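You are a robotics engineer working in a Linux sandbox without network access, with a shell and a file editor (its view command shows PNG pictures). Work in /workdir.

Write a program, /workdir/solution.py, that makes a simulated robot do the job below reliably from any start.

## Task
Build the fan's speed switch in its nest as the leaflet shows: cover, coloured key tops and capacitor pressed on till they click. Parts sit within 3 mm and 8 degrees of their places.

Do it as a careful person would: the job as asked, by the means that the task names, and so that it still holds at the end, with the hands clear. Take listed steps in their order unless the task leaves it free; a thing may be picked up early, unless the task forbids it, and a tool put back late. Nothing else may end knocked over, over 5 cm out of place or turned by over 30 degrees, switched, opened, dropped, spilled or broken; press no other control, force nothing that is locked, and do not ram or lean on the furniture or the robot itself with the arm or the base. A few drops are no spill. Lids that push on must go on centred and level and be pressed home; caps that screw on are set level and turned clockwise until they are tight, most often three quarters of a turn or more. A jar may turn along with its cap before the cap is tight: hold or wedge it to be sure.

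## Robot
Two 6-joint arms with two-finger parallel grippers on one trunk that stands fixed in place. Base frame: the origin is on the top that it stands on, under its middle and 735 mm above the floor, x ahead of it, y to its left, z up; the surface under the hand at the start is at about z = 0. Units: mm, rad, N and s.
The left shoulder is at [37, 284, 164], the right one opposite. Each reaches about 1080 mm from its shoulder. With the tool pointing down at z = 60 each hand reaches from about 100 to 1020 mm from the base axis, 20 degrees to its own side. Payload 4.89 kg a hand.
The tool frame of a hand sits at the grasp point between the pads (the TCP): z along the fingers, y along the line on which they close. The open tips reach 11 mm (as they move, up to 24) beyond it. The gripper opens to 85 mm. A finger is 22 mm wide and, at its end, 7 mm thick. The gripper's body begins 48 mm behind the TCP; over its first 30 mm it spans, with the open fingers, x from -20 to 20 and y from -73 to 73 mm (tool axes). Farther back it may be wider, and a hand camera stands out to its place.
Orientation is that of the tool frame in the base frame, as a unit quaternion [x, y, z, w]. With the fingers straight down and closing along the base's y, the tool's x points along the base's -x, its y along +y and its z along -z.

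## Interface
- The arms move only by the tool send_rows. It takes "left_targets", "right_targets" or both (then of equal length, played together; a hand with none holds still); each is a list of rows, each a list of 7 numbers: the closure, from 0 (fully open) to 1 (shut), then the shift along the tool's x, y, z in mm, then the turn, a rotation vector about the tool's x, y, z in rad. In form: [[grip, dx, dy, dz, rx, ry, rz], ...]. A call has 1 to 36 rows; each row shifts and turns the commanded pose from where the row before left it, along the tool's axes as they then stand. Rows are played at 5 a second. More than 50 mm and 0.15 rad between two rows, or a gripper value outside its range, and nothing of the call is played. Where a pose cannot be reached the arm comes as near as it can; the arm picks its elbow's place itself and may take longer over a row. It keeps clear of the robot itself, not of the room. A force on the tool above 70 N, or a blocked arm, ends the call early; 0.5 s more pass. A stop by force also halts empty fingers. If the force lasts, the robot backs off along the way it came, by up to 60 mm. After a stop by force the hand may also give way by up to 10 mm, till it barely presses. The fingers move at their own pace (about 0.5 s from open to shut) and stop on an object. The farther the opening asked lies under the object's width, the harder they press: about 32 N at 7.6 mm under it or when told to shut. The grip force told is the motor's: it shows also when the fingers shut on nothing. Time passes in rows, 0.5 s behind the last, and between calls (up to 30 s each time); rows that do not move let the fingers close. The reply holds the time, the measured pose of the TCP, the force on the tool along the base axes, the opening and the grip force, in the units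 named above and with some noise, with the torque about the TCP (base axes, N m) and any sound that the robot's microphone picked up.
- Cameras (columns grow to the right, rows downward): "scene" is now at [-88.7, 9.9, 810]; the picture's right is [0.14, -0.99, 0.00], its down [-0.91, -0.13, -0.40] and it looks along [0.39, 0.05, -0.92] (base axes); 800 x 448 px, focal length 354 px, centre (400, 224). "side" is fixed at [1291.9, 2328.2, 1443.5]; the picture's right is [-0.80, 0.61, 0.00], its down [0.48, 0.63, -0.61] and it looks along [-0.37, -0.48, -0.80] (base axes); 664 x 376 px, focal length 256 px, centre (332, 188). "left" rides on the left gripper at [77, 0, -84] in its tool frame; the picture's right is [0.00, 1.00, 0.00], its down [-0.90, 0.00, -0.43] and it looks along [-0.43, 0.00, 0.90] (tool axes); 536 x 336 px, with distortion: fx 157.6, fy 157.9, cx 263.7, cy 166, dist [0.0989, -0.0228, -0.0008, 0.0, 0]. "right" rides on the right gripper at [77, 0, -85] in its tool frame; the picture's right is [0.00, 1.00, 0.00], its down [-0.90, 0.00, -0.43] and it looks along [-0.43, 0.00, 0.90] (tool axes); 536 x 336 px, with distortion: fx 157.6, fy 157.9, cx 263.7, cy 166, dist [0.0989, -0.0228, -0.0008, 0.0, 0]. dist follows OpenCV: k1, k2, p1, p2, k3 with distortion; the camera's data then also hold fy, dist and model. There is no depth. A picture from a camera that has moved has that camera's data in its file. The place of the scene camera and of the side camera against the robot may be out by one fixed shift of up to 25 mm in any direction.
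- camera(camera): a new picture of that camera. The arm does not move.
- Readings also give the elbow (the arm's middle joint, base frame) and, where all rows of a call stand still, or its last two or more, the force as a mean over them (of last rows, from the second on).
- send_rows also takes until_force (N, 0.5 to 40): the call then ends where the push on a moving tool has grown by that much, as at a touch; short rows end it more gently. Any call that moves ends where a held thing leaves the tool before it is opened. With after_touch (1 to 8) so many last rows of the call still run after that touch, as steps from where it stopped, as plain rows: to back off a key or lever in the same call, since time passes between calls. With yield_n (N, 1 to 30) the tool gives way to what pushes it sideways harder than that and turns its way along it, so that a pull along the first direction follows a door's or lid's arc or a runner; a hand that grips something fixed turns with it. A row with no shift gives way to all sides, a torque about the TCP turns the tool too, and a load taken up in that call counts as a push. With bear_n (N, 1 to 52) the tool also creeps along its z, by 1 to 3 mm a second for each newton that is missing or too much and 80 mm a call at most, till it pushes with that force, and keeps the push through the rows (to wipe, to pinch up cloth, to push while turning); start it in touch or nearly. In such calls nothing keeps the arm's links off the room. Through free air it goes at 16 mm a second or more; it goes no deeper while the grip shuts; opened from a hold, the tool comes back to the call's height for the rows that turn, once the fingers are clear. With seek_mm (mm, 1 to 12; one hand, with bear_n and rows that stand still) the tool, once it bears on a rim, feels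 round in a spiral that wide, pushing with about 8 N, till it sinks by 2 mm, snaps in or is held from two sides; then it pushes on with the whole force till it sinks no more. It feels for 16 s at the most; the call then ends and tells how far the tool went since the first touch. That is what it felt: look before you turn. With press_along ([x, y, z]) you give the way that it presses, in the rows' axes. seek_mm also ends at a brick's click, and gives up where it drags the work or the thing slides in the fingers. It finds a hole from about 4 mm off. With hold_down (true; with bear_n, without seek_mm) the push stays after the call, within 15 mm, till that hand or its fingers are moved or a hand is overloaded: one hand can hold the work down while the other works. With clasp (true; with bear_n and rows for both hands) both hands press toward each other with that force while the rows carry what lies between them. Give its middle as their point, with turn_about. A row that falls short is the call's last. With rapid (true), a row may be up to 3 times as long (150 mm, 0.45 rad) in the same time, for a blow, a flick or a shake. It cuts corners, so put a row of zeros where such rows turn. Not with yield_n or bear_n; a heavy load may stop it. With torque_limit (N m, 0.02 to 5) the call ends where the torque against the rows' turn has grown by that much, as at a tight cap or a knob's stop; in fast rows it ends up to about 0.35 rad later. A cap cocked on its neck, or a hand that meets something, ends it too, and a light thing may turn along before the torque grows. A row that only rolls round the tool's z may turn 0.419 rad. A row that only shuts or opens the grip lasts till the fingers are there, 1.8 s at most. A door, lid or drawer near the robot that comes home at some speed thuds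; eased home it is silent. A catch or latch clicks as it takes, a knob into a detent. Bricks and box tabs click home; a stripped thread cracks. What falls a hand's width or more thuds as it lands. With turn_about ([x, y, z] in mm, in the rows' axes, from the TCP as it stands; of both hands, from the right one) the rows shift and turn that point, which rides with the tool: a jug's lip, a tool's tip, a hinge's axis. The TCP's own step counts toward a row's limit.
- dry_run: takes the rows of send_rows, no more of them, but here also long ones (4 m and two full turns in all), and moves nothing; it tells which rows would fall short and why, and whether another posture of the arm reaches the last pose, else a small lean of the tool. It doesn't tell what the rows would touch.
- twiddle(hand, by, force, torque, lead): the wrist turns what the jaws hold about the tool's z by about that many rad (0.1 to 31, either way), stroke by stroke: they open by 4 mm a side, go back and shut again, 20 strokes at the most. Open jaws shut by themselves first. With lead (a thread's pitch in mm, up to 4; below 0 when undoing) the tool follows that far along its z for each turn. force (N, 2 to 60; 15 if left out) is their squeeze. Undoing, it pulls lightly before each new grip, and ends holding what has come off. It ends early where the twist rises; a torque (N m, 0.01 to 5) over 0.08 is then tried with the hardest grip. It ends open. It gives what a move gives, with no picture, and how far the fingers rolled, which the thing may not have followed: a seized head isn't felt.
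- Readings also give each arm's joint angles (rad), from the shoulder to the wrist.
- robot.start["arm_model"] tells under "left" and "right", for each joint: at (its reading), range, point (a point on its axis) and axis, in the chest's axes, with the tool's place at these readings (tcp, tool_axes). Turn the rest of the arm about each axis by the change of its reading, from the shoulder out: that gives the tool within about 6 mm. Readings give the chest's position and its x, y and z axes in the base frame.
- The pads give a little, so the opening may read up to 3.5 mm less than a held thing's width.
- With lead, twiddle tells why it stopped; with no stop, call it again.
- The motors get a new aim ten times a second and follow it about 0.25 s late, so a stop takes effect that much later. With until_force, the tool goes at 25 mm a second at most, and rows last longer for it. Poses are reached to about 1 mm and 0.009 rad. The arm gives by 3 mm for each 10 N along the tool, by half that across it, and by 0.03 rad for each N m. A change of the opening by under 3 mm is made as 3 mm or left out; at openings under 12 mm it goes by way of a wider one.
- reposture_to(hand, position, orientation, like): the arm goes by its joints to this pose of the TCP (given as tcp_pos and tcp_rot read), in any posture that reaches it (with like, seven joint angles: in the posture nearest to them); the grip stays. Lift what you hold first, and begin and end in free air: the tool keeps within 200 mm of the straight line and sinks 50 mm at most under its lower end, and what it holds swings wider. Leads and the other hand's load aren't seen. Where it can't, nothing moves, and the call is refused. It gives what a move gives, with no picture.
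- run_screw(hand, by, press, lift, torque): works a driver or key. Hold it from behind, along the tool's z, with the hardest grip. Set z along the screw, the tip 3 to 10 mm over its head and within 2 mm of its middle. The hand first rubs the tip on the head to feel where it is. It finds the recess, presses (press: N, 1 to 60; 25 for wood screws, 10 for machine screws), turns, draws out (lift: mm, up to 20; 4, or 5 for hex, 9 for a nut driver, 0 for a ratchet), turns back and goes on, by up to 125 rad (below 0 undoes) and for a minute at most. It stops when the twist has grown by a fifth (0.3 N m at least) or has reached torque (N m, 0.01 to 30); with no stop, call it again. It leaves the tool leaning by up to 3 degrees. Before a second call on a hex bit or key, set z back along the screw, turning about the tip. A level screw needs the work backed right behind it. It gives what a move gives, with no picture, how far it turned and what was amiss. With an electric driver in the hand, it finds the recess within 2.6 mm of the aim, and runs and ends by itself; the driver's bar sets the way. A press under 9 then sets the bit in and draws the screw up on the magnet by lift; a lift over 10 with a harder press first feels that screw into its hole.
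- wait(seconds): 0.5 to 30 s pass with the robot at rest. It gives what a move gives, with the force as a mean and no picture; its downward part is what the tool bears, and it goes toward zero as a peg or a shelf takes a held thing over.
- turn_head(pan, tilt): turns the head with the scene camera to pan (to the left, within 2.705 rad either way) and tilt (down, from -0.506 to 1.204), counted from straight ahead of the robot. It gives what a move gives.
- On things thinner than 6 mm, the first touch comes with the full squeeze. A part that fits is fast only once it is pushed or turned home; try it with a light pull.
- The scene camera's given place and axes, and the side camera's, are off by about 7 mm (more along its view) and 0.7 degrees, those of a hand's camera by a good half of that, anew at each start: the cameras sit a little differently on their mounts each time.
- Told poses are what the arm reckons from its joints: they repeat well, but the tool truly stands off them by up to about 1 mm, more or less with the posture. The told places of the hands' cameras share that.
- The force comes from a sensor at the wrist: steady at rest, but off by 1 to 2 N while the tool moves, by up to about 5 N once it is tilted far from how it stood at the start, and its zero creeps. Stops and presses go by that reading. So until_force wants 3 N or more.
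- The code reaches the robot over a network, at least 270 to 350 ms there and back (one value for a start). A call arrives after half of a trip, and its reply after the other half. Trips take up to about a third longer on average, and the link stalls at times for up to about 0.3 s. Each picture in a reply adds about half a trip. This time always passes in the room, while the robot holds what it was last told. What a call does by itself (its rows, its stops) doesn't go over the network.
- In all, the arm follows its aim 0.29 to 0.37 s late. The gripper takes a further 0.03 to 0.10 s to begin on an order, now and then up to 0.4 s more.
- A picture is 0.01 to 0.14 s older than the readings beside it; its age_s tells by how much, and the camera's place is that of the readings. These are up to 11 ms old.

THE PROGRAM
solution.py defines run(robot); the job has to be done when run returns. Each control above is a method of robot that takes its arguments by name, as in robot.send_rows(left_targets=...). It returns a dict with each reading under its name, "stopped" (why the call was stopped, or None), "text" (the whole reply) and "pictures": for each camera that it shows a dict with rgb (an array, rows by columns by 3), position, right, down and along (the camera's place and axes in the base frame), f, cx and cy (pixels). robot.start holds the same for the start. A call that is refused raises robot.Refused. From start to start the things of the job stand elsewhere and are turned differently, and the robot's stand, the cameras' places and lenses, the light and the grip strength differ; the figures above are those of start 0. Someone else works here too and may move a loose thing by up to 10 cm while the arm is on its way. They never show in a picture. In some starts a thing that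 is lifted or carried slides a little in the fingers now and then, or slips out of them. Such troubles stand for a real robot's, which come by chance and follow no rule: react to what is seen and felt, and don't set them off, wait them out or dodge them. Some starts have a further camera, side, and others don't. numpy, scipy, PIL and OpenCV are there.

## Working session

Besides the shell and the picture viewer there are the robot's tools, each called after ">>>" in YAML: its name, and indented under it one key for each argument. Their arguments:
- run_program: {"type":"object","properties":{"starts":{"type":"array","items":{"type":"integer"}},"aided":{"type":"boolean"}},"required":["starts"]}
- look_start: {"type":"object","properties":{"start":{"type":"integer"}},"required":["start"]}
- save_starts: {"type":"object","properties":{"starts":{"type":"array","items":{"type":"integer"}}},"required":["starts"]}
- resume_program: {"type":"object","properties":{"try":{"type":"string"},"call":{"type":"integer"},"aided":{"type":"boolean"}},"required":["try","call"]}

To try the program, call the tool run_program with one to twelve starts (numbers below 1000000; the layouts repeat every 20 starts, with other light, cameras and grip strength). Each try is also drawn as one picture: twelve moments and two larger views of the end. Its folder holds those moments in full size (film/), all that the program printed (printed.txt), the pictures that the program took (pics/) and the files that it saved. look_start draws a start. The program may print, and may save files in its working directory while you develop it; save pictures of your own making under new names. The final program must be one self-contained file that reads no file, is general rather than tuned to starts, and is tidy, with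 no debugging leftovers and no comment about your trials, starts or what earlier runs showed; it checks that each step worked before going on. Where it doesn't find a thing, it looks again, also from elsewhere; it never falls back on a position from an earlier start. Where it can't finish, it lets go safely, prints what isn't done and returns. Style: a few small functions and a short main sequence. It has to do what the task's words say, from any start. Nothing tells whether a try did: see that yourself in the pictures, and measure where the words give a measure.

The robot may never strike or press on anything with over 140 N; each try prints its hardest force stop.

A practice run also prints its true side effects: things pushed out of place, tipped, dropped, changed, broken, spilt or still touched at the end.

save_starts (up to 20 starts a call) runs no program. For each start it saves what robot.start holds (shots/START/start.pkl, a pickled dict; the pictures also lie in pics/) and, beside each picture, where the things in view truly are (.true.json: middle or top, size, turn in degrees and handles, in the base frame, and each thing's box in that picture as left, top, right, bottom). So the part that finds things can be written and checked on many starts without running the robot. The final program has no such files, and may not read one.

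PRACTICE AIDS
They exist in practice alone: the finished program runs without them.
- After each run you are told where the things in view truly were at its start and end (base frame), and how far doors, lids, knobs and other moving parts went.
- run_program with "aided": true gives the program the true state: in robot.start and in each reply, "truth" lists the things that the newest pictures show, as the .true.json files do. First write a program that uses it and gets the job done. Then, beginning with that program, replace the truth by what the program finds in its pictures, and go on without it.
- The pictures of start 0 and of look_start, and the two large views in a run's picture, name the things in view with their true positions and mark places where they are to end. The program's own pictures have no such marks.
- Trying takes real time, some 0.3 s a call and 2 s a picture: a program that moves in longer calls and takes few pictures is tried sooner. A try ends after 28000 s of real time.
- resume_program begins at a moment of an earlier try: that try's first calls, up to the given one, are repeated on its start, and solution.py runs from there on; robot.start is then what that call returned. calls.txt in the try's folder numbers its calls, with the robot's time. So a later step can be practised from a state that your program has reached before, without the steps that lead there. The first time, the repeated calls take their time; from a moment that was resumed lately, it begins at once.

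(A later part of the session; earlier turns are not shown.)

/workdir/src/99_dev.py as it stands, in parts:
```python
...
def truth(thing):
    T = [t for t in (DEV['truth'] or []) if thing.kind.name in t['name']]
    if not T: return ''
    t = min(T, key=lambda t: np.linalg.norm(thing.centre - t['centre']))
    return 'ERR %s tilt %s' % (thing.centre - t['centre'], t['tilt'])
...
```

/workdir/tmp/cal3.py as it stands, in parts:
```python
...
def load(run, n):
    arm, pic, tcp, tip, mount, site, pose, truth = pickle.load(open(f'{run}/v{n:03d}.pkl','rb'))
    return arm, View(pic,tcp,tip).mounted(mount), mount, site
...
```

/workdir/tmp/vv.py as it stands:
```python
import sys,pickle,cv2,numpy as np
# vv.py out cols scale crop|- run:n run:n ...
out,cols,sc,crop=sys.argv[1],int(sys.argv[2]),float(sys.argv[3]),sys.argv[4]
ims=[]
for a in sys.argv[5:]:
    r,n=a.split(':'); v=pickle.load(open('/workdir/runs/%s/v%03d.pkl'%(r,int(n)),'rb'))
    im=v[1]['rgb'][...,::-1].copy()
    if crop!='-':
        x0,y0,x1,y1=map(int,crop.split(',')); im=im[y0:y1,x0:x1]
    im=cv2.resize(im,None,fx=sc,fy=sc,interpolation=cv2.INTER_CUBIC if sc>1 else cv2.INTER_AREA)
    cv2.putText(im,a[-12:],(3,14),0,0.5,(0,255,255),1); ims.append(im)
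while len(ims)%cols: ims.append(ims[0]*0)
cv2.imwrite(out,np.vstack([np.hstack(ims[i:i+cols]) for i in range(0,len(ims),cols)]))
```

>>> run_program:
  starts: [300,301,302,303,304,305,306,307,308,309,310,311]
  aided: true

```text
start 300: the program ran to its end; ended at 1045 s after 651 calls; force stops 0; side effects: none; picture: runs/032_start300/film.png
truly, at the start (base frame, mm): latch bar middle [380.0, 190.0, 19.0], turned -90.0 degrees; contact strip middle [325.0, 190.0, 19.0], turned -90.0 degrees; key plunger middle [250.0, -172.0, 29.0], turned 89.0 degrees; key spring middle [182.0, 370.0, 24.0], turned -57.0 degrees; key plunger middle [192.0, -260.0, 29.0], turned 62.0 degrees; key plunger middle [133.0, -248.0, 17.0], turned 116.0 degrees; red key top middle [459.0, -2.0, 19.0], turned -1.0 degrees; white key top middle [374.0, -89.0, 19.0], turned 12.0 degrees; yellow key top middle [402.0, -308.0, 19.0], turned -100.0 degrees; green key top middle [461.0, -220.0, 19.0], turned -9.0 degrees; switch cover middle [341.0, -296.0, 25.0], turned 78.0 degrees; run capacitor middle [392.0, 305.0, 20.0], turned 9.0 degrees; speed switch leaflet middle [586.0, -13.0, 133.0], turned -89.0 degrees; speed switch board middle [310.0, 0.0, 11.0], turned -90.0 degrees; switch housing middle [310.0, -20.0, 29.0], turned -90.0 degrees
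truly, at the end (base frame, mm): key plunger middle [310.0, 35.0, 48.0], turned 88.0 degrees; key plunger middle [310.0, 11.0, 48.0], turned 70.0 degrees; key plunger middle [310.0, -37.0, 48.0], turned -172.0 degrees; red key top middle [310.0, 35.0, 64.0], turned -76.0 degrees; white key top middle [310.0, 11.0, 64.0], turned 12.0 degrees; yellow key top middle [310.0, -13.0, 64.0], turned -101.0 degrees; green key top middle [310.0, -37.0, 64.0], turned 82.0 degrees; switch cover middle [310.0, -1.0, 35.0], turned -90.0 degrees; run capacitor middle [311.0, -83.0, 36.0], turned -90.0 degrees
real 2671 s

start 301: the program ran to its end; ended at 895 s after 521 calls; force stops 0; side effects: none; picture: runs/032_start301/film.png
truly, at the start (base frame, mm): latch bar middle [430.0, 240.0, 19.0], turned -90.0 degrees; contact strip middle [375.0, 240.0, 19.0], turned -90.0 degrees; key plunger middle [185.0, -163.0, 17.0], turned 104.0 degrees; key plunger middle [295.0, -219.0, 29.0], turned -168.0 degrees; key spring middle [297.0, 273.0, 24.0], turned -22.0 degrees; key plunger middle [241.0, -199.0, 29.0], turned -132.0 degrees; key plunger middle [277.0, -325.0, 29.0], turned -105.0 degrees; red key top middle [337.0, 226.0, 19.0], turned 101.0 degrees; white key top middle [496.0, 36.0, 19.0], turned 3.0 degrees; yellow key top middle [416.0, -313.0, 19.0], turned 13.0 degrees; green key top middle [357.0, -265.0, 19.0], turned 37.0 degrees; switch cover middle [462.0, -214.0, 25.0], turned -47.0 degrees; run capacitor middle [410.0, 433.0, 20.0], turned 95.0 degrees; speed switch leaflet middle [632.0, 50.0, 133.0], turned -90.0 degrees; speed switch board middle [360.0, 50.0, 11.0], turned -90.0 degrees; switch housing middle [360.0,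 30.0, 29.0], turned -90.0 degrees
truly, at the end (base frame, mm): key plunger middle [360.0, 85.0, 48.0], turned 104.0 degrees; key plunger middle [360.0, 61.0, 48.0], turned -131.0 degrees; key plunger middle [360.0, 13.0, 48.0], turned -105.0 degrees; red key top middle [360.0, 85.0, 64.0], turned 101.0 degrees; white key top middle [360.0, 61.0, 64.0], turned 3.0 degrees; yellow key top middle [359.0, 38.0, 64.0], turned 13.0 degrees; green key top middle [360.0, 13.0, 64.0], turned 38.0 degrees; switch cover middle [360.0, 49.0, 35.0], turned -90.0 degrees; run capacitor middle [360.0, -33.0, 37.0], turned -90.0 degrees; speed switch board middle [360.0, 50.0, 11.0], turned -90.0 degrees
real 2178 s

start 302: the program ran to its end; ended at 1069 s after 677 calls; force stops 0; side effects: none; picture: runs/032_start302/film.png
truly, at the start (base frame, mm): latch bar middle [380.0, 190.0, 19.0], turned -90.0 degrees; contact strip middle [325.0, 190.0, 19.0], turned -90.0 degrees; key plunger middle [204.0, -249.0, 29.0], turned 4.0 degrees; key plunger middle [249.0, -243.0, 29.0], turned -168.0 degrees; key plunger middle [161.0, -322.0, 29.0], turned -38.0 degrees; red key top middle [451.0, -22.0, 19.0], turned -164.0 degrees; white key top middle [373.0, -100.0, 19.0], turned -52.0 degrees; yellow key top middle [294.0, -268.0, 19.0], turned 113.0 degrees; green key top middle [306.0, -390.0, 19.0], turned 63.0 degrees; switch cover middle [346.0, -255.0, 25.0], turned -91.0 degrees; run capacitor middle [408.0, 320.0, 20.0], turned -127.0 degrees; speed switch leaflet middle [582.0, 0.0, 133.0], turned -90.0 degrees; speed switch board middle [310.0, 0.0, 11.0], turned -90.0 degrees; switch housing middle [310.0, -20.0, 29.0], turned -90.0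 degrees
truly, at the end (base frame, mm): latch bar middle [325.0, 1.0, 24.0], turned -90.0 degrees; contact strip middle [296.0, 1.0, 24.0], turned -90.0 degrees; key plunger middle [310.0, 12.0, 48.0], turned -168.0 degrees; key plunger middle [310.0, 36.0, 48.0], turned 95.0 degrees; key plunger middle [310.0, -36.0, 48.0], turned -12.0 degrees; red key top middle [310.0, 36.0, 64.0], turned -165.0 degrees; white key top middle [310.0, 12.0, 64.0], turned -53.0 degrees; yellow key top middle [310.0, -12.0, 64.0], turned 112.0 degrees; green key top middle [310.0, -36.0, 64.0], turned 61.0 degrees; switch cover middle [310.0, 0.0, 35.0], turned -90.0 degrees; run capacitor middle [310.0, -82.0, 36.0], turned -90.0 degrees
real 2619 s

start 303: the program ran to its end; ended at 1007 s after 614 calls; force stops 0; side effects: none; picture: runs/032_start303/film.png
truly, at the start (base frame, mm): latch bar middle [380.0, 190.0, 19.0], turned -90.0 degrees; contact strip middle [325.0, 190.0, 19.0], turned -90.0 degrees; key plunger middle [240.0, -126.0, 29.0], turned 6.0 degrees; key plunger middle [131.0, -179.0, 17.0], turned 72.0 degrees; key plunger middle [186.0, -171.0, 29.0], turned 167.0 degrees; key plunger middle [223.0, -357.0, 29.0], turned -173.0 degrees; red key top middle [404.0, -51.0, 19.0], turned -139.0 degrees; white key top middle [451.0, -33.0, 19.0], turned -55.0 degrees; yellow key top middle [341.0, -377.0, 19.0], turned 134.0 degrees; green key top middle [316.0, -261.0, 19.0], turned 150.0 degrees; switch cover middle [385.0, -220.0, 25.0], turned -90.0 degrees; run capacitor middle [324.0, 392.0, 20.0], turned -36.0 degrees; speed switch leaflet middle [582.0, 0.0, 133.0], turned -90.0 degrees; switch housing middle [310.0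, -20.0, 29.0], turned -90.0 degrees; speed switch board middle [310.0, 0.0, 11.0], turned -90.0 degrees
truly, at the end (base frame, mm): latch bar middle [325.0, -1.0, 24.0], turned -90.0 degrees; contact strip middle [296.0, 0.0, 24.0], turned -90.0 degrees; key plunger middle [311.0, 35.0, 48.0], turned 6.0 degrees; key plunger middle [310.0, 11.0, 48.0], turned 167.0 degrees; key plunger middle [310.0, -36.0, 48.0], turned -117.0 degrees; red key top middle [311.0, 35.0, 64.0], turned -139.0 degrees; white key top middle [310.0, 11.0, 64.0], turned -54.0 degrees; yellow key top middle [311.0, -13.0, 64.0], turned 134.0 degrees; green key top middle [310.0, -36.0, 64.0], turned 150.0 degrees; switch cover middle [311.0, -1.0, 35.0], turned -90.0 degrees; run capacitor middle [310.0, -83.0, 36.0], turned -90.0 degrees
real 2486 s

start 304: the program ran to its end; ended at 942 s after 572 calls; force stops 0; side effects: none; picture: runs/032_start304/film.png
truly, at the start (base frame, mm): latch bar middle [430.0, 190.0, 19.0], turned -90.0 degrees; contact strip middle [375.0, 190.0, 19.0], turned -90.0 degrees; key plunger middle [297.0, -231.0, 29.0], turned 97.0 degrees; key plunger middle [308.0, -284.0, 29.0], turned -154.0 degrees; key spring middle [306.0, 161.0, 24.0], turned 162.0 degrees; red key top middle [387.0, -198.0, 19.0], turned 34.0 degrees; white key top middle [488.0, -89.0, 19.0], turned 74.0 degrees; yellow key top middle [352.0, -238.0, 19.0], turned -176.0 degrees; green key top middle [375.0, -350.0, 19.0], turned -54.0 degrees; switch cover middle [473.0, -254.0, 25.0], turned -178.0 degrees; run capacitor middle [348.0, 408.0, 20.0], turned 92.0 degrees; speed switch leaflet middle [632.0, 0.0, 133.0], turned -90.0 degrees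; speed switch board middle [360.0, 0.0, 11.0], turned -90.0 degrees; switch housing middle [360.0, -20.0, 29.0], turned -90.0 degrees
truly, at the end (base frame, mm): latch bar middle [375.0, 0.0, 24.0], turned -90.0 degrees; contact strip middle [345.0, 0.0, 24.0], turned -90.0 degrees; key plunger middle [360.0, 12.0, 48.0], turned -153.0 degrees; key plunger middle [361.0, 36.0, 48.0], turned -65.0 degrees; key plunger middle [359.0, -36.0, 48.0], turned -178.0 degrees; red key top middle [361.0, 36.0, 64.0], turned 34.0 degrees; white key top middle [360.0, 12.0, 64.0], turned 74.0 degrees; yellow key top middle [360.0, -12.0, 64.0], turned -176.0 degrees; green key top middle [359.0, -36.0, 64.0], turned -54.0 degrees; switch cover middle [360.0, 0.0, 35.0], turned -90.0 degrees; run capacitor middle [360.0, -82.0, 36.0], turned -90.0 degrees
real 2306 s

start 305: the program ran to its end; ended at 1008 s after 602 calls; force stops 0; side effects: none; picture: runs/032_start305/film.png
truly, at the start (base frame, mm): latch bar middle [380.0, 190.0, 19.0], turned -90.0 degrees; contact strip middle [325.0, 190.0, 19.0], turned -90.0 degrees; key plunger middle [136.0, -235.0, 17.0], turned -42.0 degrees; key plunger middle [191.0, -232.0, 29.0], turned -132.0 degrees; key plunger middle [178.0, -142.0, 29.0], turned -70.0 degrees; key plunger middle [225.0, -338.0, 29.0], turned -74.0 degrees; red key top middle [462.0, 64.0, 19.0], turned 76.0 degrees; white key top middle [409.0, -146.0, 19.0], turned -107.0 degrees; yellow key top middle [296.0, -396.0, 19.0], turned -139.0 degrees; green key top middle [283.0, -324.0, 19.0], turned -104.0 degrees; switch cover middle [372.0, -274.0, 25.0], turned -56.0 degrees; run capacitor middle [298.0, 295.0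, 20.0], turned -49.0 degrees; speed switch leaflet middle [584.0, 107.0, 133.0], turned -91.0 degrees; switch housing middle [310.0, -20.0, 29.0], turned -90.0 degrees; speed switch board middle [310.0, 0.0, 11.0], turned -90.0 degrees
truly, at the end (base frame, mm): key plunger middle [310.0, 11.0, 48.0], turned -133.0 degrees; key plunger middle [310.0, 35.0, 48.0], turned -69.0 degrees; key plunger middle [310.0, -36.0, 48.0], turned -34.0 degrees; red key top middle [310.0, 35.0, 64.0], turned 166.0 degrees; white key top middle [310.0, 11.0, 64.0], turned -107.0 degrees; yellow key top middle [310.0, -12.0, 64.0], turned -102.0 degrees; green key top middle [310.0, -36.0, 64.0], turned -105.0 degrees; switch cover middle [310.0, -1.0, 35.0], turned -90.0 degrees; run capacitor middle [310.0, -83.0, 36.0], turned -90.0 degrees; speed switch leaflet middle [614.0, 97.0, 133.0], turned -87.0 degrees
real 2334 s

start 306: the program ran to its end; ended at 1009 s after 595 calls; force stops 0; side effects: none; picture: runs/032_start306/film.png
truly, at the start (base frame, mm): latch bar middle [380.0, 140.0, 19.0], turned -90.0 degrees; contact strip middle [325.0, 140.0, 19.0], turned -90.0 degrees; key plunger middle [232.0, -368.0, 29.0], turned 125.0 degrees; key plunger middle [141.0, -191.0, 17.0], turned -167.0 degrees; red key top middle [396.0, -175.0, 19.0], turned 159.0 degrees; white key top middle [417.0, -6.0, 19.0], turned 141.0 degrees; yellow key top middle [327.0, -424.0, 19.0], turned -91.0 degrees; green key top middle [291.0, -436.0, 19.0], turned -50.0 degrees; switch cover middle [385.0, -340.0, 25.0], turned 110.0 degrees; run capacitor middle [400.0, 241.0, 20.0], turned -27.0 degrees; speed switch leaflet middle [582.0, -50.0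, 133.0], turned -90.0 degrees; speed switch board middle [310.0, -50.0, 11.0], turned -90.0 degrees; switch housing middle [310.0, -70.0, 29.0], turned -90.0 degrees
truly, at the end (base frame, mm): key plunger middle [311.0, -39.0, 48.0], turned 81.0 degrees; key plunger middle [311.0, -15.0, 48.0], turned -167.0 degrees; key plunger middle [310.0, -86.0, 48.0], turned -121.0 degrees; red key top middle [311.0, -15.0, 64.0], turned 159.0 degrees; white key top middle [311.0, -39.0, 64.0], turned 140.0 degrees; yellow key top middle [310.0, -62.0, 64.0], turned -62.0 degrees; green key top middle [310.0, -86.0, 64.0], turned -4.0 degrees; switch cover middle [310.0, -51.0, 35.0], turned -90.0 degrees; run capacitor middle [311.0, -133.0, 36.0], turned -90.0 degrees; switch housing middle [310.0, -71.0, 29.0], turned -90.0 degrees; speed switch leaflet middle [582.0, -50.0, 133.0], turned -90.0 degrees
real 2374 s

start 307: the program ran to its end; ended at 858 s after 531 calls; force stops 0; side effects: none; picture: runs/032_start307/film.png
truly, at the start (base frame, mm): latch bar middle [430.0, 140.0, 19.0], turned -90.0 degrees; contact strip middle [375.0, 140.0, 19.0], turned -90.0 degrees; key plunger middle [281.0, -317.0, 29.0], turned 112.0 degrees; key plunger middle [224.0, -244.0, 29.0], turned -82.0 degrees; key plunger middle [298.0, -387.0, 29.0], turned -15.0 degrees; red key top middle [414.0, -268.0, 19.0], turned 155.0 degrees; white key top middle [464.0, -120.0, 19.0], turned -50.0 degrees; yellow key top middle [345.0, -300.0, 19.0], turned -90.0 degrees; green key top middle [486.0, -279.0, 19.0], turned 163.0 degrees; switch cover middle [464.0, -370.0, 25.0], turned 38.0 degrees; run capacitor middle [425.0, 303.0, 20.0], turned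 -28.0 degrees; speed switch leaflet middle [632.0, -50.0, 133.0], turned -90.0 degrees; speed switch board middle [360.0, -50.0, 11.0], turned -90.0 degrees; switch housing middle [360.0, -70.0, 29.0], turned -90.0 degrees
truly, at the end (base frame, mm): latch bar middle [375.0, -51.0, 24.0], turned -90.0 degrees; contact strip middle [346.0, -50.0, 24.0], turned -90.0 degrees; key plunger middle [361.0, -39.0, 48.0], turned 112.0 degrees; key plunger middle [360.0, -15.0, 48.0], turned -82.0 degrees; red key top middle [360.0, -15.0, 64.0], turned 158.0 degrees; white key top middle [361.0, -39.0, 64.0], turned -50.0 degrees; yellow key top middle [360.0, -62.0, 64.0], turned -90.0 degrees; green key top middle [360.0, -86.0, 64.0], turned 163.0 degrees; switch cover middle [360.0, -51.0, 35.0], turned -90.0 degrees; run capacitor middle [360.0, -132.0, 36.0], turned -90.0 degrees; switch housing middle [360.0, -71.0, 29.0], turned -90.0 degrees; speed switch board middle [360.0, -50.0, 11.0], turned -90.0 degrees
real 2179 s

start 308: the program ran to its end; ended at 894 s after 534 calls; force stops 0; side effects: none; picture: runs/032_start308/film.png
truly, at the start (base frame, mm): latch bar middle [430.0, 190.0, 19.0], turned -90.0 degrees; contact strip middle [375.0, 190.0, 19.0], turned -90.0 degrees; key plunger middle [308.0, -184.0, 29.0], turned -90.0 degrees; key plunger middle [207.0, -140.0, 29.0], turned 179.0 degrees; key plunger middle [240.0, -155.0, 29.0], turned 151.0 degrees; key plunger middle [270.0, -377.0, 29.0], turned 71.0 degrees; red key top middle [411.0, -165.0, 19.0], turned -23.0 degrees; white key top middle [487.0, -11.0, 19.0], turned 137.0 degrees; yellow key top middle [361.0, -244.0, 19.0], turned -135.0 degrees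; green key top middle [502.0, -242.0, 19.0], turned 140.0 degrees; switch cover middle [487.0, -301.0, 25.0], turned 7.0 degrees; run capacitor middle [515.0, 272.0, 20.0], turned 12.0 degrees; speed switch leaflet middle [632.0, 0.0, 133.0], turned -90.0 degrees; speed switch board middle [360.0, 0.0, 11.0], turned -90.0 degrees; switch housing middle [360.0, -20.0, 29.0], turned -90.0 degrees
truly, at the end (base frame, mm): latch bar middle [374.0, -1.0, 24.0], turned -90.0 degrees; contact strip middle [345.0, 0.0, 24.0], turned -90.0 degrees; key plunger middle [360.0, 35.0, 48.0], turned -90.0 degrees; key plunger middle [360.0, 11.0, 48.0], turned 120.0 degrees; key plunger middle [360.0, -36.0, 48.0], turned 120.0 degrees; red key top middle [360.0, 35.0, 64.0], turned 8.0 degrees; white key top middle [360.0, 11.0, 64.0], turned 137.0 degrees; yellow key top middle [360.0, -13.0, 64.0], turned -134.0 degrees; green key top middle [360.0, -36.0, 64.0], turned -174.0 degrees; switch cover middle [360.0, -1.0, 35.0], turned -90.0 degrees; run capacitor middle [361.0, -83.0, 37.0], turned -90.0 degrees
real 2194 s

start 309: the program ran to its end; ended at 870 s after 519 calls; force stops 0; side effects: none; picture: runs/032_start309/film.png
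truly, at the start (base frame, mm): latch bar middle [430.0, 140.0, 19.0], turned -90.0 degrees; contact strip middle [375.0, 140.0, 19.0], turned -90.0 degrees; key plunger middle [232.0, -177.0, 29.0], turned -173.0 degrees; key plunger middle [303.0, -140.0, 29.0], turned -76.0 degrees; key plunger middle [309.0, -225.0, 29.0], turned 119.0 degrees; red key top middle [480.0, -113.0, 19.0], turned -96.0 degrees; white key top middle [353.0, -186.0, 19.0], turned 75.0 degrees; yellow key top middle [331.0, -399.0, 19.0], turned 0.0 degrees; green key top middle [483.0, -340.0, 19.0], turned 83.0 degrees; switch cover middle [423.0, -349.0, 25.0], turned -77.0 degrees; run capacitor middle [418.0, 349.0, 20.0], turned 8.0 degrees; speed switch leaflet middle [632.0, -50.0, 133.0], turned -90.0 degrees; speed switch board middle [360.0, -50.0, 11.0], turned -90.0 degrees; switch housing middle [360.0, -70.0, 29.0], turned -90.0 degrees
truly, at the end (base frame, mm): contact strip middle [346.0, -51.0, 24.0], turned -90.0 degrees; key plunger middle [360.0, -39.0, 48.0], turned -171.0 degrees; key plunger middle [360.0, -15.0, 48.0], turned -75.0 degrees; key plunger middle [360.0, -86.0, 48.0], turned 76.0 degrees; red key top middle [360.0, -15.0, 64.0], turned -99.0 degrees; white key top middle [360.0, -39.0, 64.0], turned 74.0 degrees; yellow key top middle [360.0, -62.0, 64.0], turned 0.0 degrees; green key top middle [360.0, -86.0, 64.0], turned 83.0 degrees; switch cover middle [360.0, -50.0, 35.0], turned -90.0 degrees; run capacitor middle [361.0, -133.0, 36.0], turned -90.0 degrees; switch housing middle [360.0, -70.0, 29.0], turned -90.0 degrees; speed switch board middle [360.0, -50.0, 11.0], turned -90.0 degrees
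real 2257 s

start 310: the program ran to its end; ended at 1053 s after 629 calls; force stops 0; side effects: none; picture: runs/032_start310/film.png
truly, at the start (base frame, mm): latch bar middle [430.0, 240.0, 19.0], turned -90.0 degrees; contact strip middle [375.0, 240.0, 19.0], turned -90.0 degrees; key plunger middle [184.0, -149.0, 17.0], turned 151.0 degrees; key plunger middle [170.0, -178.0, 7.0], turned 57.0 degrees; key plunger middle [265.0, -105.0, 29.0], turned -2.0 degrees; key plunger middle [218.0, -295.0, 29.0], turned 53.0 degrees; red key top middle [457.0, -44.0, 19.0], turned -146.0 degrees; white key top middle [385.0, -102.0, 19.0], turned 76.0 degrees; yellow key top middle [364.0, -254.0, 19.0], turned -61.0 degrees; green key top middle [370.0, -317.0, 19.0], turned -126.0 degrees; switch cover middle [450.0, -183.0, 25.0], turned 77.0 degrees; run capacitor middle [334.0, 350.0, 20.0], turned 151.0 degrees; speed switch leaflet middle [632.0, 50.0, 133.0], turned -90.0 degrees; switch housing middle [360.0, 30.0, 29.0], turned -90.0 degrees
truly, at the end (base frame, mm): key plunger middle [361.0, 63.0, 48.0], turned 151.0 degrees; key plunger middle [360.0, 87.0, 48.0], turned -2.0 degrees; key plunger middle [360.0, 15.0, 48.0], turned 90.0 degrees; red key top middle [360.0, 87.0, 64.0], turned -147.0 degrees; white key top middle [361.0, 63.0, 64.0], turned 76.0 degrees; yellow key top middle [360.0, 38.0, 64.0], turned -61.0 degrees; green key top middle [360.0, 15.0, 64.0], turned -103.0 degrees; switch cover middle [361.0, 51.0, 35.0], turned -90.0 degrees; run capacitor middle [361.0, -31.0, 36.0], turned -90.0 degrees; speed switch board middle [360.0, 50.0, 11.0], turned -90.0 degrees
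real 2538 s

start 311: the program ran to its end; ended at 995 s after 594 calls; force stops 0; side effects: none; picture: runs/032_start311/film.png
truly, at the start (base frame, mm): latch bar middle [430.0, 190.0, 19.0], turned -90.0 degrees; contact strip middle [375.0, 190.0, 19.0], turned -90.0 degrees; key spring middle [175.0, 291.0, 12.0], turned 153.0 degrees; key plunger middle [236.0, -163.0, 29.0], turned 29.0 degrees; key spring middle [233.0, 382.0, 24.0], turned -171.0 degrees; key plunger middle [304.0, -369.0, 29.0], turned -64.0 degrees; key plunger middle [188.0, -213.0, 17.0], turned -169.0 degrees; key plunger middle [215.0, -298.0, 29.0], turned -28.0 degrees; red key top middle [464.0, -55.0, 19.0], turned -107.0 degrees; white key top middle [435.0, -175.0, 19.0], turned 128.0 degrees; yellow key top middle [483.0, -229.0, 19.0], turned -84.0 degrees; green key top middle [514.0, -280.0, 19.0], turned 120.0 degrees; switch cover middle [393.0, -365.0, 25.0], turned 155.0 degrees; run capacitor middle [326.0, 336.0, 20.0], turned -150.0 degrees; speed switch leaflet middle [632.0, 0.0, 133.0], turned -90.0 degrees; speed switch board middle [360.0, 0.0, 11.0], turned -90.0 degrees
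truly, at the end (base frame, mm): latch bar middle [375.0, -1.0, 24.0], turned 90.0 degrees; contact strip middle [346.0, -1.0, 24.0], turned -90.0 degrees; key plunger middle [360.0, 36.0, 48.0], turned 29.0 degrees; key plunger middle [361.0, -36.0, 48.0], turned -34.0 degrees; key plunger middle [361.0, 12.0, 48.0], turned 8.0 degrees; red key top middle [360.0, 36.0, 64.0], turned -107.0 degrees; white key top middle [361.0, 12.0, 64.0], turned 127.0 degrees; yellow key top middle [360.0, -12.0, 64.0], turned -84.0 degrees; green key top middle [361.0, -36.0, 64.0], turned 120.0 degrees; switch cover middle [360.0, -1.0, 35.0], turned -90.0 degrees; run capacitor middle [360.0, -83.0, 36.0], turned -90.0 degrees
real 2454 s
```

```bash
cd /workdir; E=5 python3 tmp/sum.py runs/032_* | cut -c1-220
```

```text
Traceback (most recent call last):
  File "/workdir/tmp/sum.py", line 22, in <module>
    if parts[-1][0]=='cap': v[2]+=4
       ~~~~~^^^^
IndexError: list index out of range
```

```bash
cd /workdir; cat tmp/sum.py; grep -c "" runs/032_start305/log.txt; grep END runs/032_*/log.txt | cut -c1-130; ./sh 032_start311 1 22; cat runs/032_*/printed.txt
```

```text
import sys,re,glob
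# one line a start: per part time and probes; then unusual events
for d in sys.argv[1:]:
    L=open(d+'/log.txt').read().split('\n'); parts=[]; ev=[]; t0=0
    for l in L:
        m=re.match(r'\[(\d+) (\d+)s\] (.*)',l)
        if not m: continue
        c,t,x=int(m[1]),int(m[2]),m[3]
        h=re.match(r"([a-z ]+) \('([xy])', (-?\d+)\) (.*)",x)
        if h:
            parts.append([h[1][:3],0,'' if h[3]=='0' or 'cap' in h[1] else 'L'])
            e=re.search(r'ERR \[([^\]]*)\] tilt (\d+)',x)
            if e and 'cap' not in h[1]:
                v=list(map(float,e[1].split()))
                if max(abs(v[0]),abs(v[1]))>2 or (int(e[2])>20)!=(h[3]!='0'): ev.append(l[:130])
        elif 'probe' in x: parts[-1][1]+=1
        elif 'set aside' in x: parts[-1][2]+='s'
        elif 'seated' in x: parts[-1][2]+='+'
        elif 'pressed' in x: parts[-1][2]+='P'
        elif 'in hand' in x:
            v=list(map(float,re.search(r'off \[([^\]]*)\]',x)[1].split())); tl=int(re.search(r'tilt (\d+)',x)[1])
            if parts[-1][0]=='cap': v[2]+=4
            if max(abs(v[0]),abs(v[1]))>1.8 or abs(v[2])>2.5 or tl>2: ev.append(parts[-1][0]+' '+l[:120])
        elif any(k in x for k in ('>>','DROPPED','not taken','no view')): ev.append((parts[-1][0] if parts else '')+' '+l[:230])
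    print(d.split('start')[1],'%ds'%t,' '.join('%s%s%s'%(p[0],p[1] or '',p[2]) for p in parts))
    for e in ev[:int(__import__('os').environ.get('E',6))]: print('      ',e)
301
runs/032_start300/log.txt:[649 1040s]   END latbar [15 -1 25] constr [-14   0  25] keyplu [ 0 35 49] keyspr [  0 -13  30] keyplu [
runs/032_start301/log.txt:[519 889s]   END latbar [15  0 24] constr [-14   0  24] keyplu [ 0 35 48] keyplu [ -1 -12  48] keyplu [ 
runs/032_start302/log.txt:[675 1063s]   END latbar [15  2 24] constr [-14   2  24] keyplu [  0 -11  48] keyplu [ 0 13 48] keyplu [
runs/032_start303/log.txt:[612 1001s]   END latbar [15 -1 24] constr [-14   0  24] keyplu [ 1 35 48] keyplu [  1 -13  48] keyplu [
runs/032_start304/log.txt:[570 936s]   END latbar [15  0 25] constr [-15   0  25] keyplu [ 0 12 49] keyplu [ 1 36 49] keyplu [ -1 
runs/032_start305/log.txt:[600 1002s]   END latbar [16  0 25] constr [-13  -1  25] keyplu [  1 -12  49] keyplu [ 1 11 49] keyplu [
runs/032_start306/log.txt:[593 1003s]   END latbar [15  0 24] constr [-14   1  24] keyplu [  0 -11  48] keyplu [ 1 12 48] keyplu [
runs/032_start307/log.txt:[529 852s]   END latbar [15 -1 25] constr [-14   0  25] keyplu [ 1 11 49] keyplu [ 0 35 49] keyplu [  0 
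runs/032_start308/log.txt:[532 889s]   END latbar [14 -1 25] constr [-15   0  25] keyplu [ 0 35 49] keyplu [  0 -13  49] keyplu [ 
runs/032_start309/log.txt:[517 864s]   END latbar [15 -1 25] constr [-14  -1  25] keyplu [ 0 11 49] keyplu [ 0 35 49] keyplu [  0 
runs/032_start310/log.txt:[627 1048s]   END latbar [15  0 24] constr [-14   0  24] keyplu [ 1 12 48] keyplu [  0 -13  48] keyplu [
runs/032_start311/log.txt:[592 989s]   END latbar [15 -1 24] constr [-14  -1  24] keyspr [  0 -12  29] keyplu [ 0 36 48] keyspr [ 
[113 174s] contact strip y0+0 [375.5 189.6  18.7] -0.1 l 1.09 ERR [ 0.5 -0.4 -0.3] tilt 0
[117 188s]   gripped left [375.5 189.6  18.7] yaw 90 pitch 0 gap 2.2 open 16 F [-0.8  0.7  0.4]
[121 200s]   seated [ 0.1 -0.4  0.2] click False
[130 212s] latch bar y0+0 [430.5 189.5  18.7] -0.1 l 1.04 ERR [ 0.5 -0.5 -0.3] tilt 0
[134 223s]   gripped left [430.5 189.5  18.7] yaw 90 pitch 0 gap 2.2 open 16 F [-2.4  0.6  1.2]
[135 225s]     >> ['stopped in row 4 (left hand): the held thing left the tool
[136 226s]   DROPPED at [412.7 127.9  69.2]
[154 253s] latch bar y0+9 [431.8 190.8  27.7] -0.0 l 0.84 ERR [-0.2  0.8  1.7] tilt 0
[158 264s]   gripped left [431.8 190.8  25.7] yaw 90 pitch 0 gap 2.2 open 16 F [0.1 0.5 0.5]
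[162 274s]   set aside True [260.2  -0.4  16.6] yaw -65 pitch 0 at [0.3 0.4 2.3] gap 2.2
[171 283s] latch bar y0+0 [259.4   2.7  18.7] 25.3 l 0.92 ERR [-0.6  0.7 -0.3] tilt 0
[175 295s]   gripped left [259.4   2.7  18.7] yaw 115 pitch 0 gap 2.2 open 16 F [-0.4  0.8  0.4]
   ...(2) [183 307s]     probe [375.2  -2.2  52.7] F [ 0.1 -0.1  0.4] T [-5.  2. -2.] yaw 89.86/90.00
   ...(5) [194 323s]     probe [374.3   0.1  52.3] F [ 0.1 -0.2  1. ] T [-8. -1. -2.] yaw 89.86/90.00
   ...(1) [197 328s]     probe [374.6   1.1  50.9] F [ 0.9 -0.4 -0.1] T [ 8. 13. -1.] yaw 89.86/90.00
[198 334s]   seated [0.5 1.3 0.7] click False
[207 348s] spring y0+0 [181.5 212.   11.7] 0.0 l 0.97 ERR [ 0.5 -0.  -0.3] tilt 0
[216 366s]   gripped left [181.5 212.   15.7] yaw -90 pitch 0 gap 10.4 open 24 F [0.  0.9 1.3]
[220 376s]   seated [-0.2  0.2 -0. ] click False
[229 386s] spring y0+0 [309.8 288.2  23.7] 0.0 l 0.98 ERR [-0.2  0.2 -0.3] tilt 0
[238 403s]   gripped left [309.8 288.2  27.7] yaw -90 pitch 0 gap 10.4 open 24 F [ 0.3  0.9 -0.1]
   ...(1) [244 413s]     probe [359.8  12.   44.7] F [-0.2 -1.1  0.7] T [ 8.  1. -3.] yaw -90.14/-90.16
real 2671 s
real 2178 s
real 2619 s
real 2486 s
real 2306 s
real 2334 s
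real 2374 s
real 2179 s
real 2194 s
real 2257 s
real 2538 s
real 2454 s
```

```bash
cd /workdir; sed -i "s/h=re.match(r\"(\[a-z \]+) \\\\('(\[xy\])', (-?\\\\d+)\\\\) (.\*)\",x)/h=re.match(r\"([a-z ]+) Rest\\\\((t)ilt=(-?\\\\d+).*?\\\\) (.*)\",x)/" tmp/sum.py; grep -n "h=re" tmp/sum.py; E=4 python3 tmp/sum.py runs/032_* | cut -c1-170; python3 - <<'E'
import pickle,glob
last=None
for f in sorted(glob.glob('runs/032_start305/v*.pkl')):
    d=pickle.load(open(f,'rb'))
    for t in d[-1] or []:
        if 'leaflet' in t['name'] and (t['centre'],t['yaw'])!=last:
            last=(t['centre'],t['yaw']); print(f[-8:],d[0],d[3].round(),t)
E
```

```text
9:        h=re.match(r"([a-z ]+) Rest\((t)ilt=(-?\d+).*?\) (.*)",x)
300 1040s con+ lat+ sprs spr1+ sprs spr+ sprs spr+ sprs spr+ plu+ plus plu+ plus plu+ plus plu+ cov1+ red+ whi+ yel+ gre1+ caps cap1+
301 889s con+ lat+ spr+ spr+ sprs spr+ sprs spr+ plu1+ plu+ plu+ plu+ cov1+ red+ whi+ yel+ gre+ cap1+
302 1063s con+ lat lat+ sprs spr+ sprs spr+ sprLs sprLs spr+ sprL sprL sprLs sprLs spr+ plu+ plu+ plus plu+ plus plu+ cov1+ red+ whi+ yel+ gre+ cap1+
       lat [135 219s]     >> ['stopped in row 5 (left hand): the held thing left the tool; the commanded pose is now the measured one'] gap 0.0 tip [357.4 111.7  69. ]
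       lat [136 220s]   DROPPED at [357.4 111.6  68.9]
       [284 446s] spring Rest(tilt=0, axis='y', perch=0) [208.9  -0.7  23.6] 0.0 l 0.98 ERR [-0.1 -0.7 -0.4] tilt 180
       spr [295 465s]   in hand v61 off [-0.5  0.6  0.9] yaw 40.0 tilt 178 gap 10.3
303 1001s con1+ lat+ spr2+ spr+ sprs spr1+ sprs spr+ plu+ plu1+ plu+ plus plu+ cov+ red+ whi+ yel+ gre+ cap caps cap1+
       cap [526 878s]   not taken [1.2 0.3 0. ] 0.0
304 936s con+ lat+ spr+ sprs spr+ spr+ sprs spr+ plu2+ plu1+ plu+ pluLs pluLs plu+ cov1+ red+ whi+ yel+ gre+ cap3+
305 1002s con1+ lat+ spr1+ spr+ sprs spr+ sprs spr1+ plu2+ plu+ plus plu1+ plus plu+ cov+ red+ whi+ yels yel+ gre+ caps cap1+
       whi [470 797s]   in hand v79 off [0.6 0.6 1.5] yaw -106.0 tilt 4 gap 19.6
306 1003s con+ lat+ spr+ spr1+ spr+ sprs spr+ plu1+ plus plu+ plus plu+ plus plu+ cov+ red+ whi+ yel+ gres gre+ caps cap1+
307 852s con+ lat+ spr+ spr+ sprs spr+ spr+ plu+ plu+ plu+ plus plu+ cov+ red+ whi+ yel+ gre+ caps cap1+
       plu [309 500s]   in hand v61 off [-0.6  0.4  1. ] yaw -15.0 tilt 3 gap 10.1
308 889s con+ lat+ spr1+ spr1+ sprs spr+ sprs spr+ plu2+ plu+ plu+ plus plu+ cov+ red+ whi+ yel+ gre+ cap1+
309 864s con+ lat+ spr1+ spr+ sprs spr+ spr1+ plu+ plu+ plu+ plus plu+ cov1+ red1+ whi+ yel+ gre+ cap1+
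       red [408 686s]   in hand v72 off [1.  0.9 3.4] yaw -99.0 tilt 2 gap 18.8
310 1048s con+ lat+ spr+ sprs spr+ sprs spr+ sprs spr+ plu+ plu1+ pluLs pluLs plu+ plus plu+ cov6+ red+ whi+ yel+ gre gre+ cap1+
       whi [512 865s]   in hand v83 off [ 0.7 -0.2  1.1] yaw 76.0 tilt 4 gap 19.2
       gre [561 946s]   not taken [-0.4 -0.2  0.4] 0.0
       cap [610 1024s]   in hand v96 off [-0.2  0.4 -5.7] yaw -90.0 tilt 3 gap 35.9
311 989s con+ lat lats lat8+ spr+ spr1+ sprs spr+ sprs spr+ plu+ plus plu+ plu+ plu+ cov+ red+ whi+ yel+ gre+ cap1+
       lat [135 225s]     >> ['stopped in row 4 (left hand): the held thing left the tool; the commanded pose is now the measured one'] gap 0.0 tip [412.6 128.   69.4]
       lat [136 226s]   DROPPED at [412.7 127.9  69.2]
       cov [450 756s]   in hand v79 off [ 0.5 -0.  -3.7] yaw -90.0 tilt 0 gap 50.0
       whi [506 847s]   in hand v85 off [ 0.9 -0.7  3.5] yaw 127.0 tilt 0 gap 18.7
v002.pkl right [344. -86. 189.] {'name': 'speed switch leaflet', 'centre': [584.0, 107.0, 133.0], 'size': [420.0, 193.0, 265.0], 'yaw': -91.0, 'tilt': 0, 'foot_top_z': [0.0, 265.0]}
v074.pkl left [544.  49.  66.] {'name': 'speed switch leaflet', 'centre': [613.0, 96.0, 133.0], 'size': [420.0, 193.0, 265.0], 'yaw': -87.0, 'tilt': 0, 'foot_top_z': [0.0, 265.0]}
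v075.pkl left [456.   9.  66.] {'name': 'speed switch leaflet', 'centre': [614.0, 97.0, 133.0], 'size': [420.0, 193.0, 265.0], 'yaw': -87.0, 'tilt': 0, 'foot_top_z': [0.0, 265.0]}
```

```bash
cd /workdir; python3 - <<'E'
import pickle,glob
for n in range(69,78):
    d=pickle.load(open(f'runs/032_start305/v{n:03d}.pkl','rb'))
    print(n,d[0],d[3].round(),[round(float(x)) for x in d[6][1:3]],[(t['centre'],t['yaw']) for t in d[-1] or [] if 'leaflet' in t['name']])
E
grep -n "view 7[2-6]\|red key" runs/032_start305/log.txt | cut -c1-140; python3 tmp/vv.py tmp/o.png 2 1.3 - runs/032_start305:74 runs/032_start305:75 2>&1 | tail -3 || cat tmp/vv.py
python3 - <<'E'
import pickle,glob
import numpy as np
T=pickle.load(open('/workdir/tmp/truth.pkl','rb'))
for k,th in sorted(T.items()):
    l=[t for t in th if 'leaflet' in t['name']]; b=[t for t in th if 'housing' in t['name']]
    if l and b: print(k,(np.array(l[0]['centre'])-b[0]['centre']-[0,20,0])[:2],l[0]['yaw'],end=' | ')
E
```

```text
69 right [177.  45.  66.] [70, 0] []
70 right [310. -36.  71.] [-90, 0] []
71 right [ 417. -202.   66.] [25, 0] []
72 right [ 420. -301.   64.] [25, 0] []
73 right [309.  -0.  72.] [90, 0] []
74 left [544.  49.  66.] [-42, 0] [([613.0, 96.0, 133.0], -87.0)]
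75 left [456.   9.  66.] [-42, 0] [([614.0, 97.0, 133.0], -87.0)]
76 left [309.  36.  80.] [90, 0] [([614.0, 97.0, 133.0], -87.0)]
77 right [436. -65.  67.] [38, 0] [([614.0, 97.0, 133.0], -87.0)]
204:[411 691s]     view 72
209:[418 709s]     view 73
220:[434 737s]     view 74
221:[437 740s]     view 75
223:[437 740s] red key top Rest(tilt=0, axis='y', perch=0) [461.6  63.5  17.7] 0.0 l 0.99 ERR [-0.4 -0.5 -1.3] tilt 0
225:[444 753s]     view 76
    r,n=a.split(':'); v=pickle.load(open('/workdir/runs/%s/v%03d.pkl'%(r,int(n)),'rb'))
                                    ~~~~^^^^^^^^^^^^^^^^^^^^^^^^^^^^^^^^^^^^^^^^^^^^^^
FileNotFoundError: [Errno 2] No such file or directory: '/workdir/runs/runs/032_start305/v074.pkl'
0 [276. -13.] -89.0 | 1 [272.   0.] -90.0 | 2 [272.   0.] -90.0 | 3 [272.   0.] -90.0 | 4 [272.   0.] -90.0 | 5 [274. 107.] -91.0 | 6 [272.   0.] -90.0 | 7 [272.  -1.] -90.0 | 8 [272.   0.] -90.0 | 9 [272.   0.] -90.0 | 10 [272.   0.] -90.0 | 11 [272.   0.] -90.0 | 12 [274. -19.] -90.0 | 13 [272.   0.] -90.0 | 14 [276.  16.] -91.0 | 15 [272.   0.] -90.0 | 16 [276.  -9.] -90.0 | 17 [272.   0.] -90.0 | 18 [278.  22.] -90.0 | 19 [277. -16.] -91.0 | 
```

```bash
cd /workdir; python3 tmp/vv.py tmp/o.png 2 1.3 - 032_start305:74 032_start305:75; python3 - <<'E'
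import pickle,glob
import numpy as np
# closest approach of hand tips in saved views to the leaflet, and leaflet moves, over all runs
for run in sorted(glob.glob('/workdir/runs/0[23][0124]_*')):
    first=last=None; far=0
    for f in sorted(glob.glob(run+'/v*.pkl')):
        d=pickle.load(open(f,'rb'))
        for t in d[-1] or []:
            if 'leaflet' in t['name']:
                first=first or t; last=t
    if first and np.hypot(*np.subtract(first['centre'],last['centre'])[:2])>1.5: print(run[-12:],first['centre'],last['centre'],last['yaw'],last['tilt'])
E
```

```text
021_start100 [586.0, -13.0, 133.0] [597.0, -20.0, 133.0] -89.0 0
021_start101 [632.0, 50.0, 133.0] [655.0, 50.0, 133.0] -86.0 0
021_start107 [632.0, -51.0, 133.0] [656.0, -43.0, 133.0] -88.0 0
021_start109 [632.0, -50.0, 133.0] [679.0, -41.0, 133.0] -97.0 0
021_start112 [634.0, -69.0, 133.0] [670.0, -56.0, 133.0] -99.0 0
021_start115 [632.0, -50.0, 133.0] [667.0, -36.0, 133.0] -99.0 0
022_start105 [584.0, 107.0, 133.0] [614.0, 96.0, 133.0] -87.0 0
022_start111 [632.0, 0.0, 133.0] [636.0, 2.0, 133.0] -89.0 0
024_start118 [638.0, 72.0, 133.0] [639.0, 68.0, 133.0] -90.0 0
024_start120 [586.0, -13.0, 133.0] [592.0, -17.0, 133.0] -89.0 0
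030_start201 [632.0, 50.0, 133.0] [650.0, 49.0, 133.0] -89.0 0
032_start300 [586.0, -13.0, 133.0] [594.0, -18.0, 133.0] -89.0 0
032_start301 [632.0, 50.0, 133.0] [651.0, 49.0, 133.0] -88.0 0
032_start305 [584.0, 107.0, 133.0] [614.0, 97.0, 133.0] -87.0 0
```

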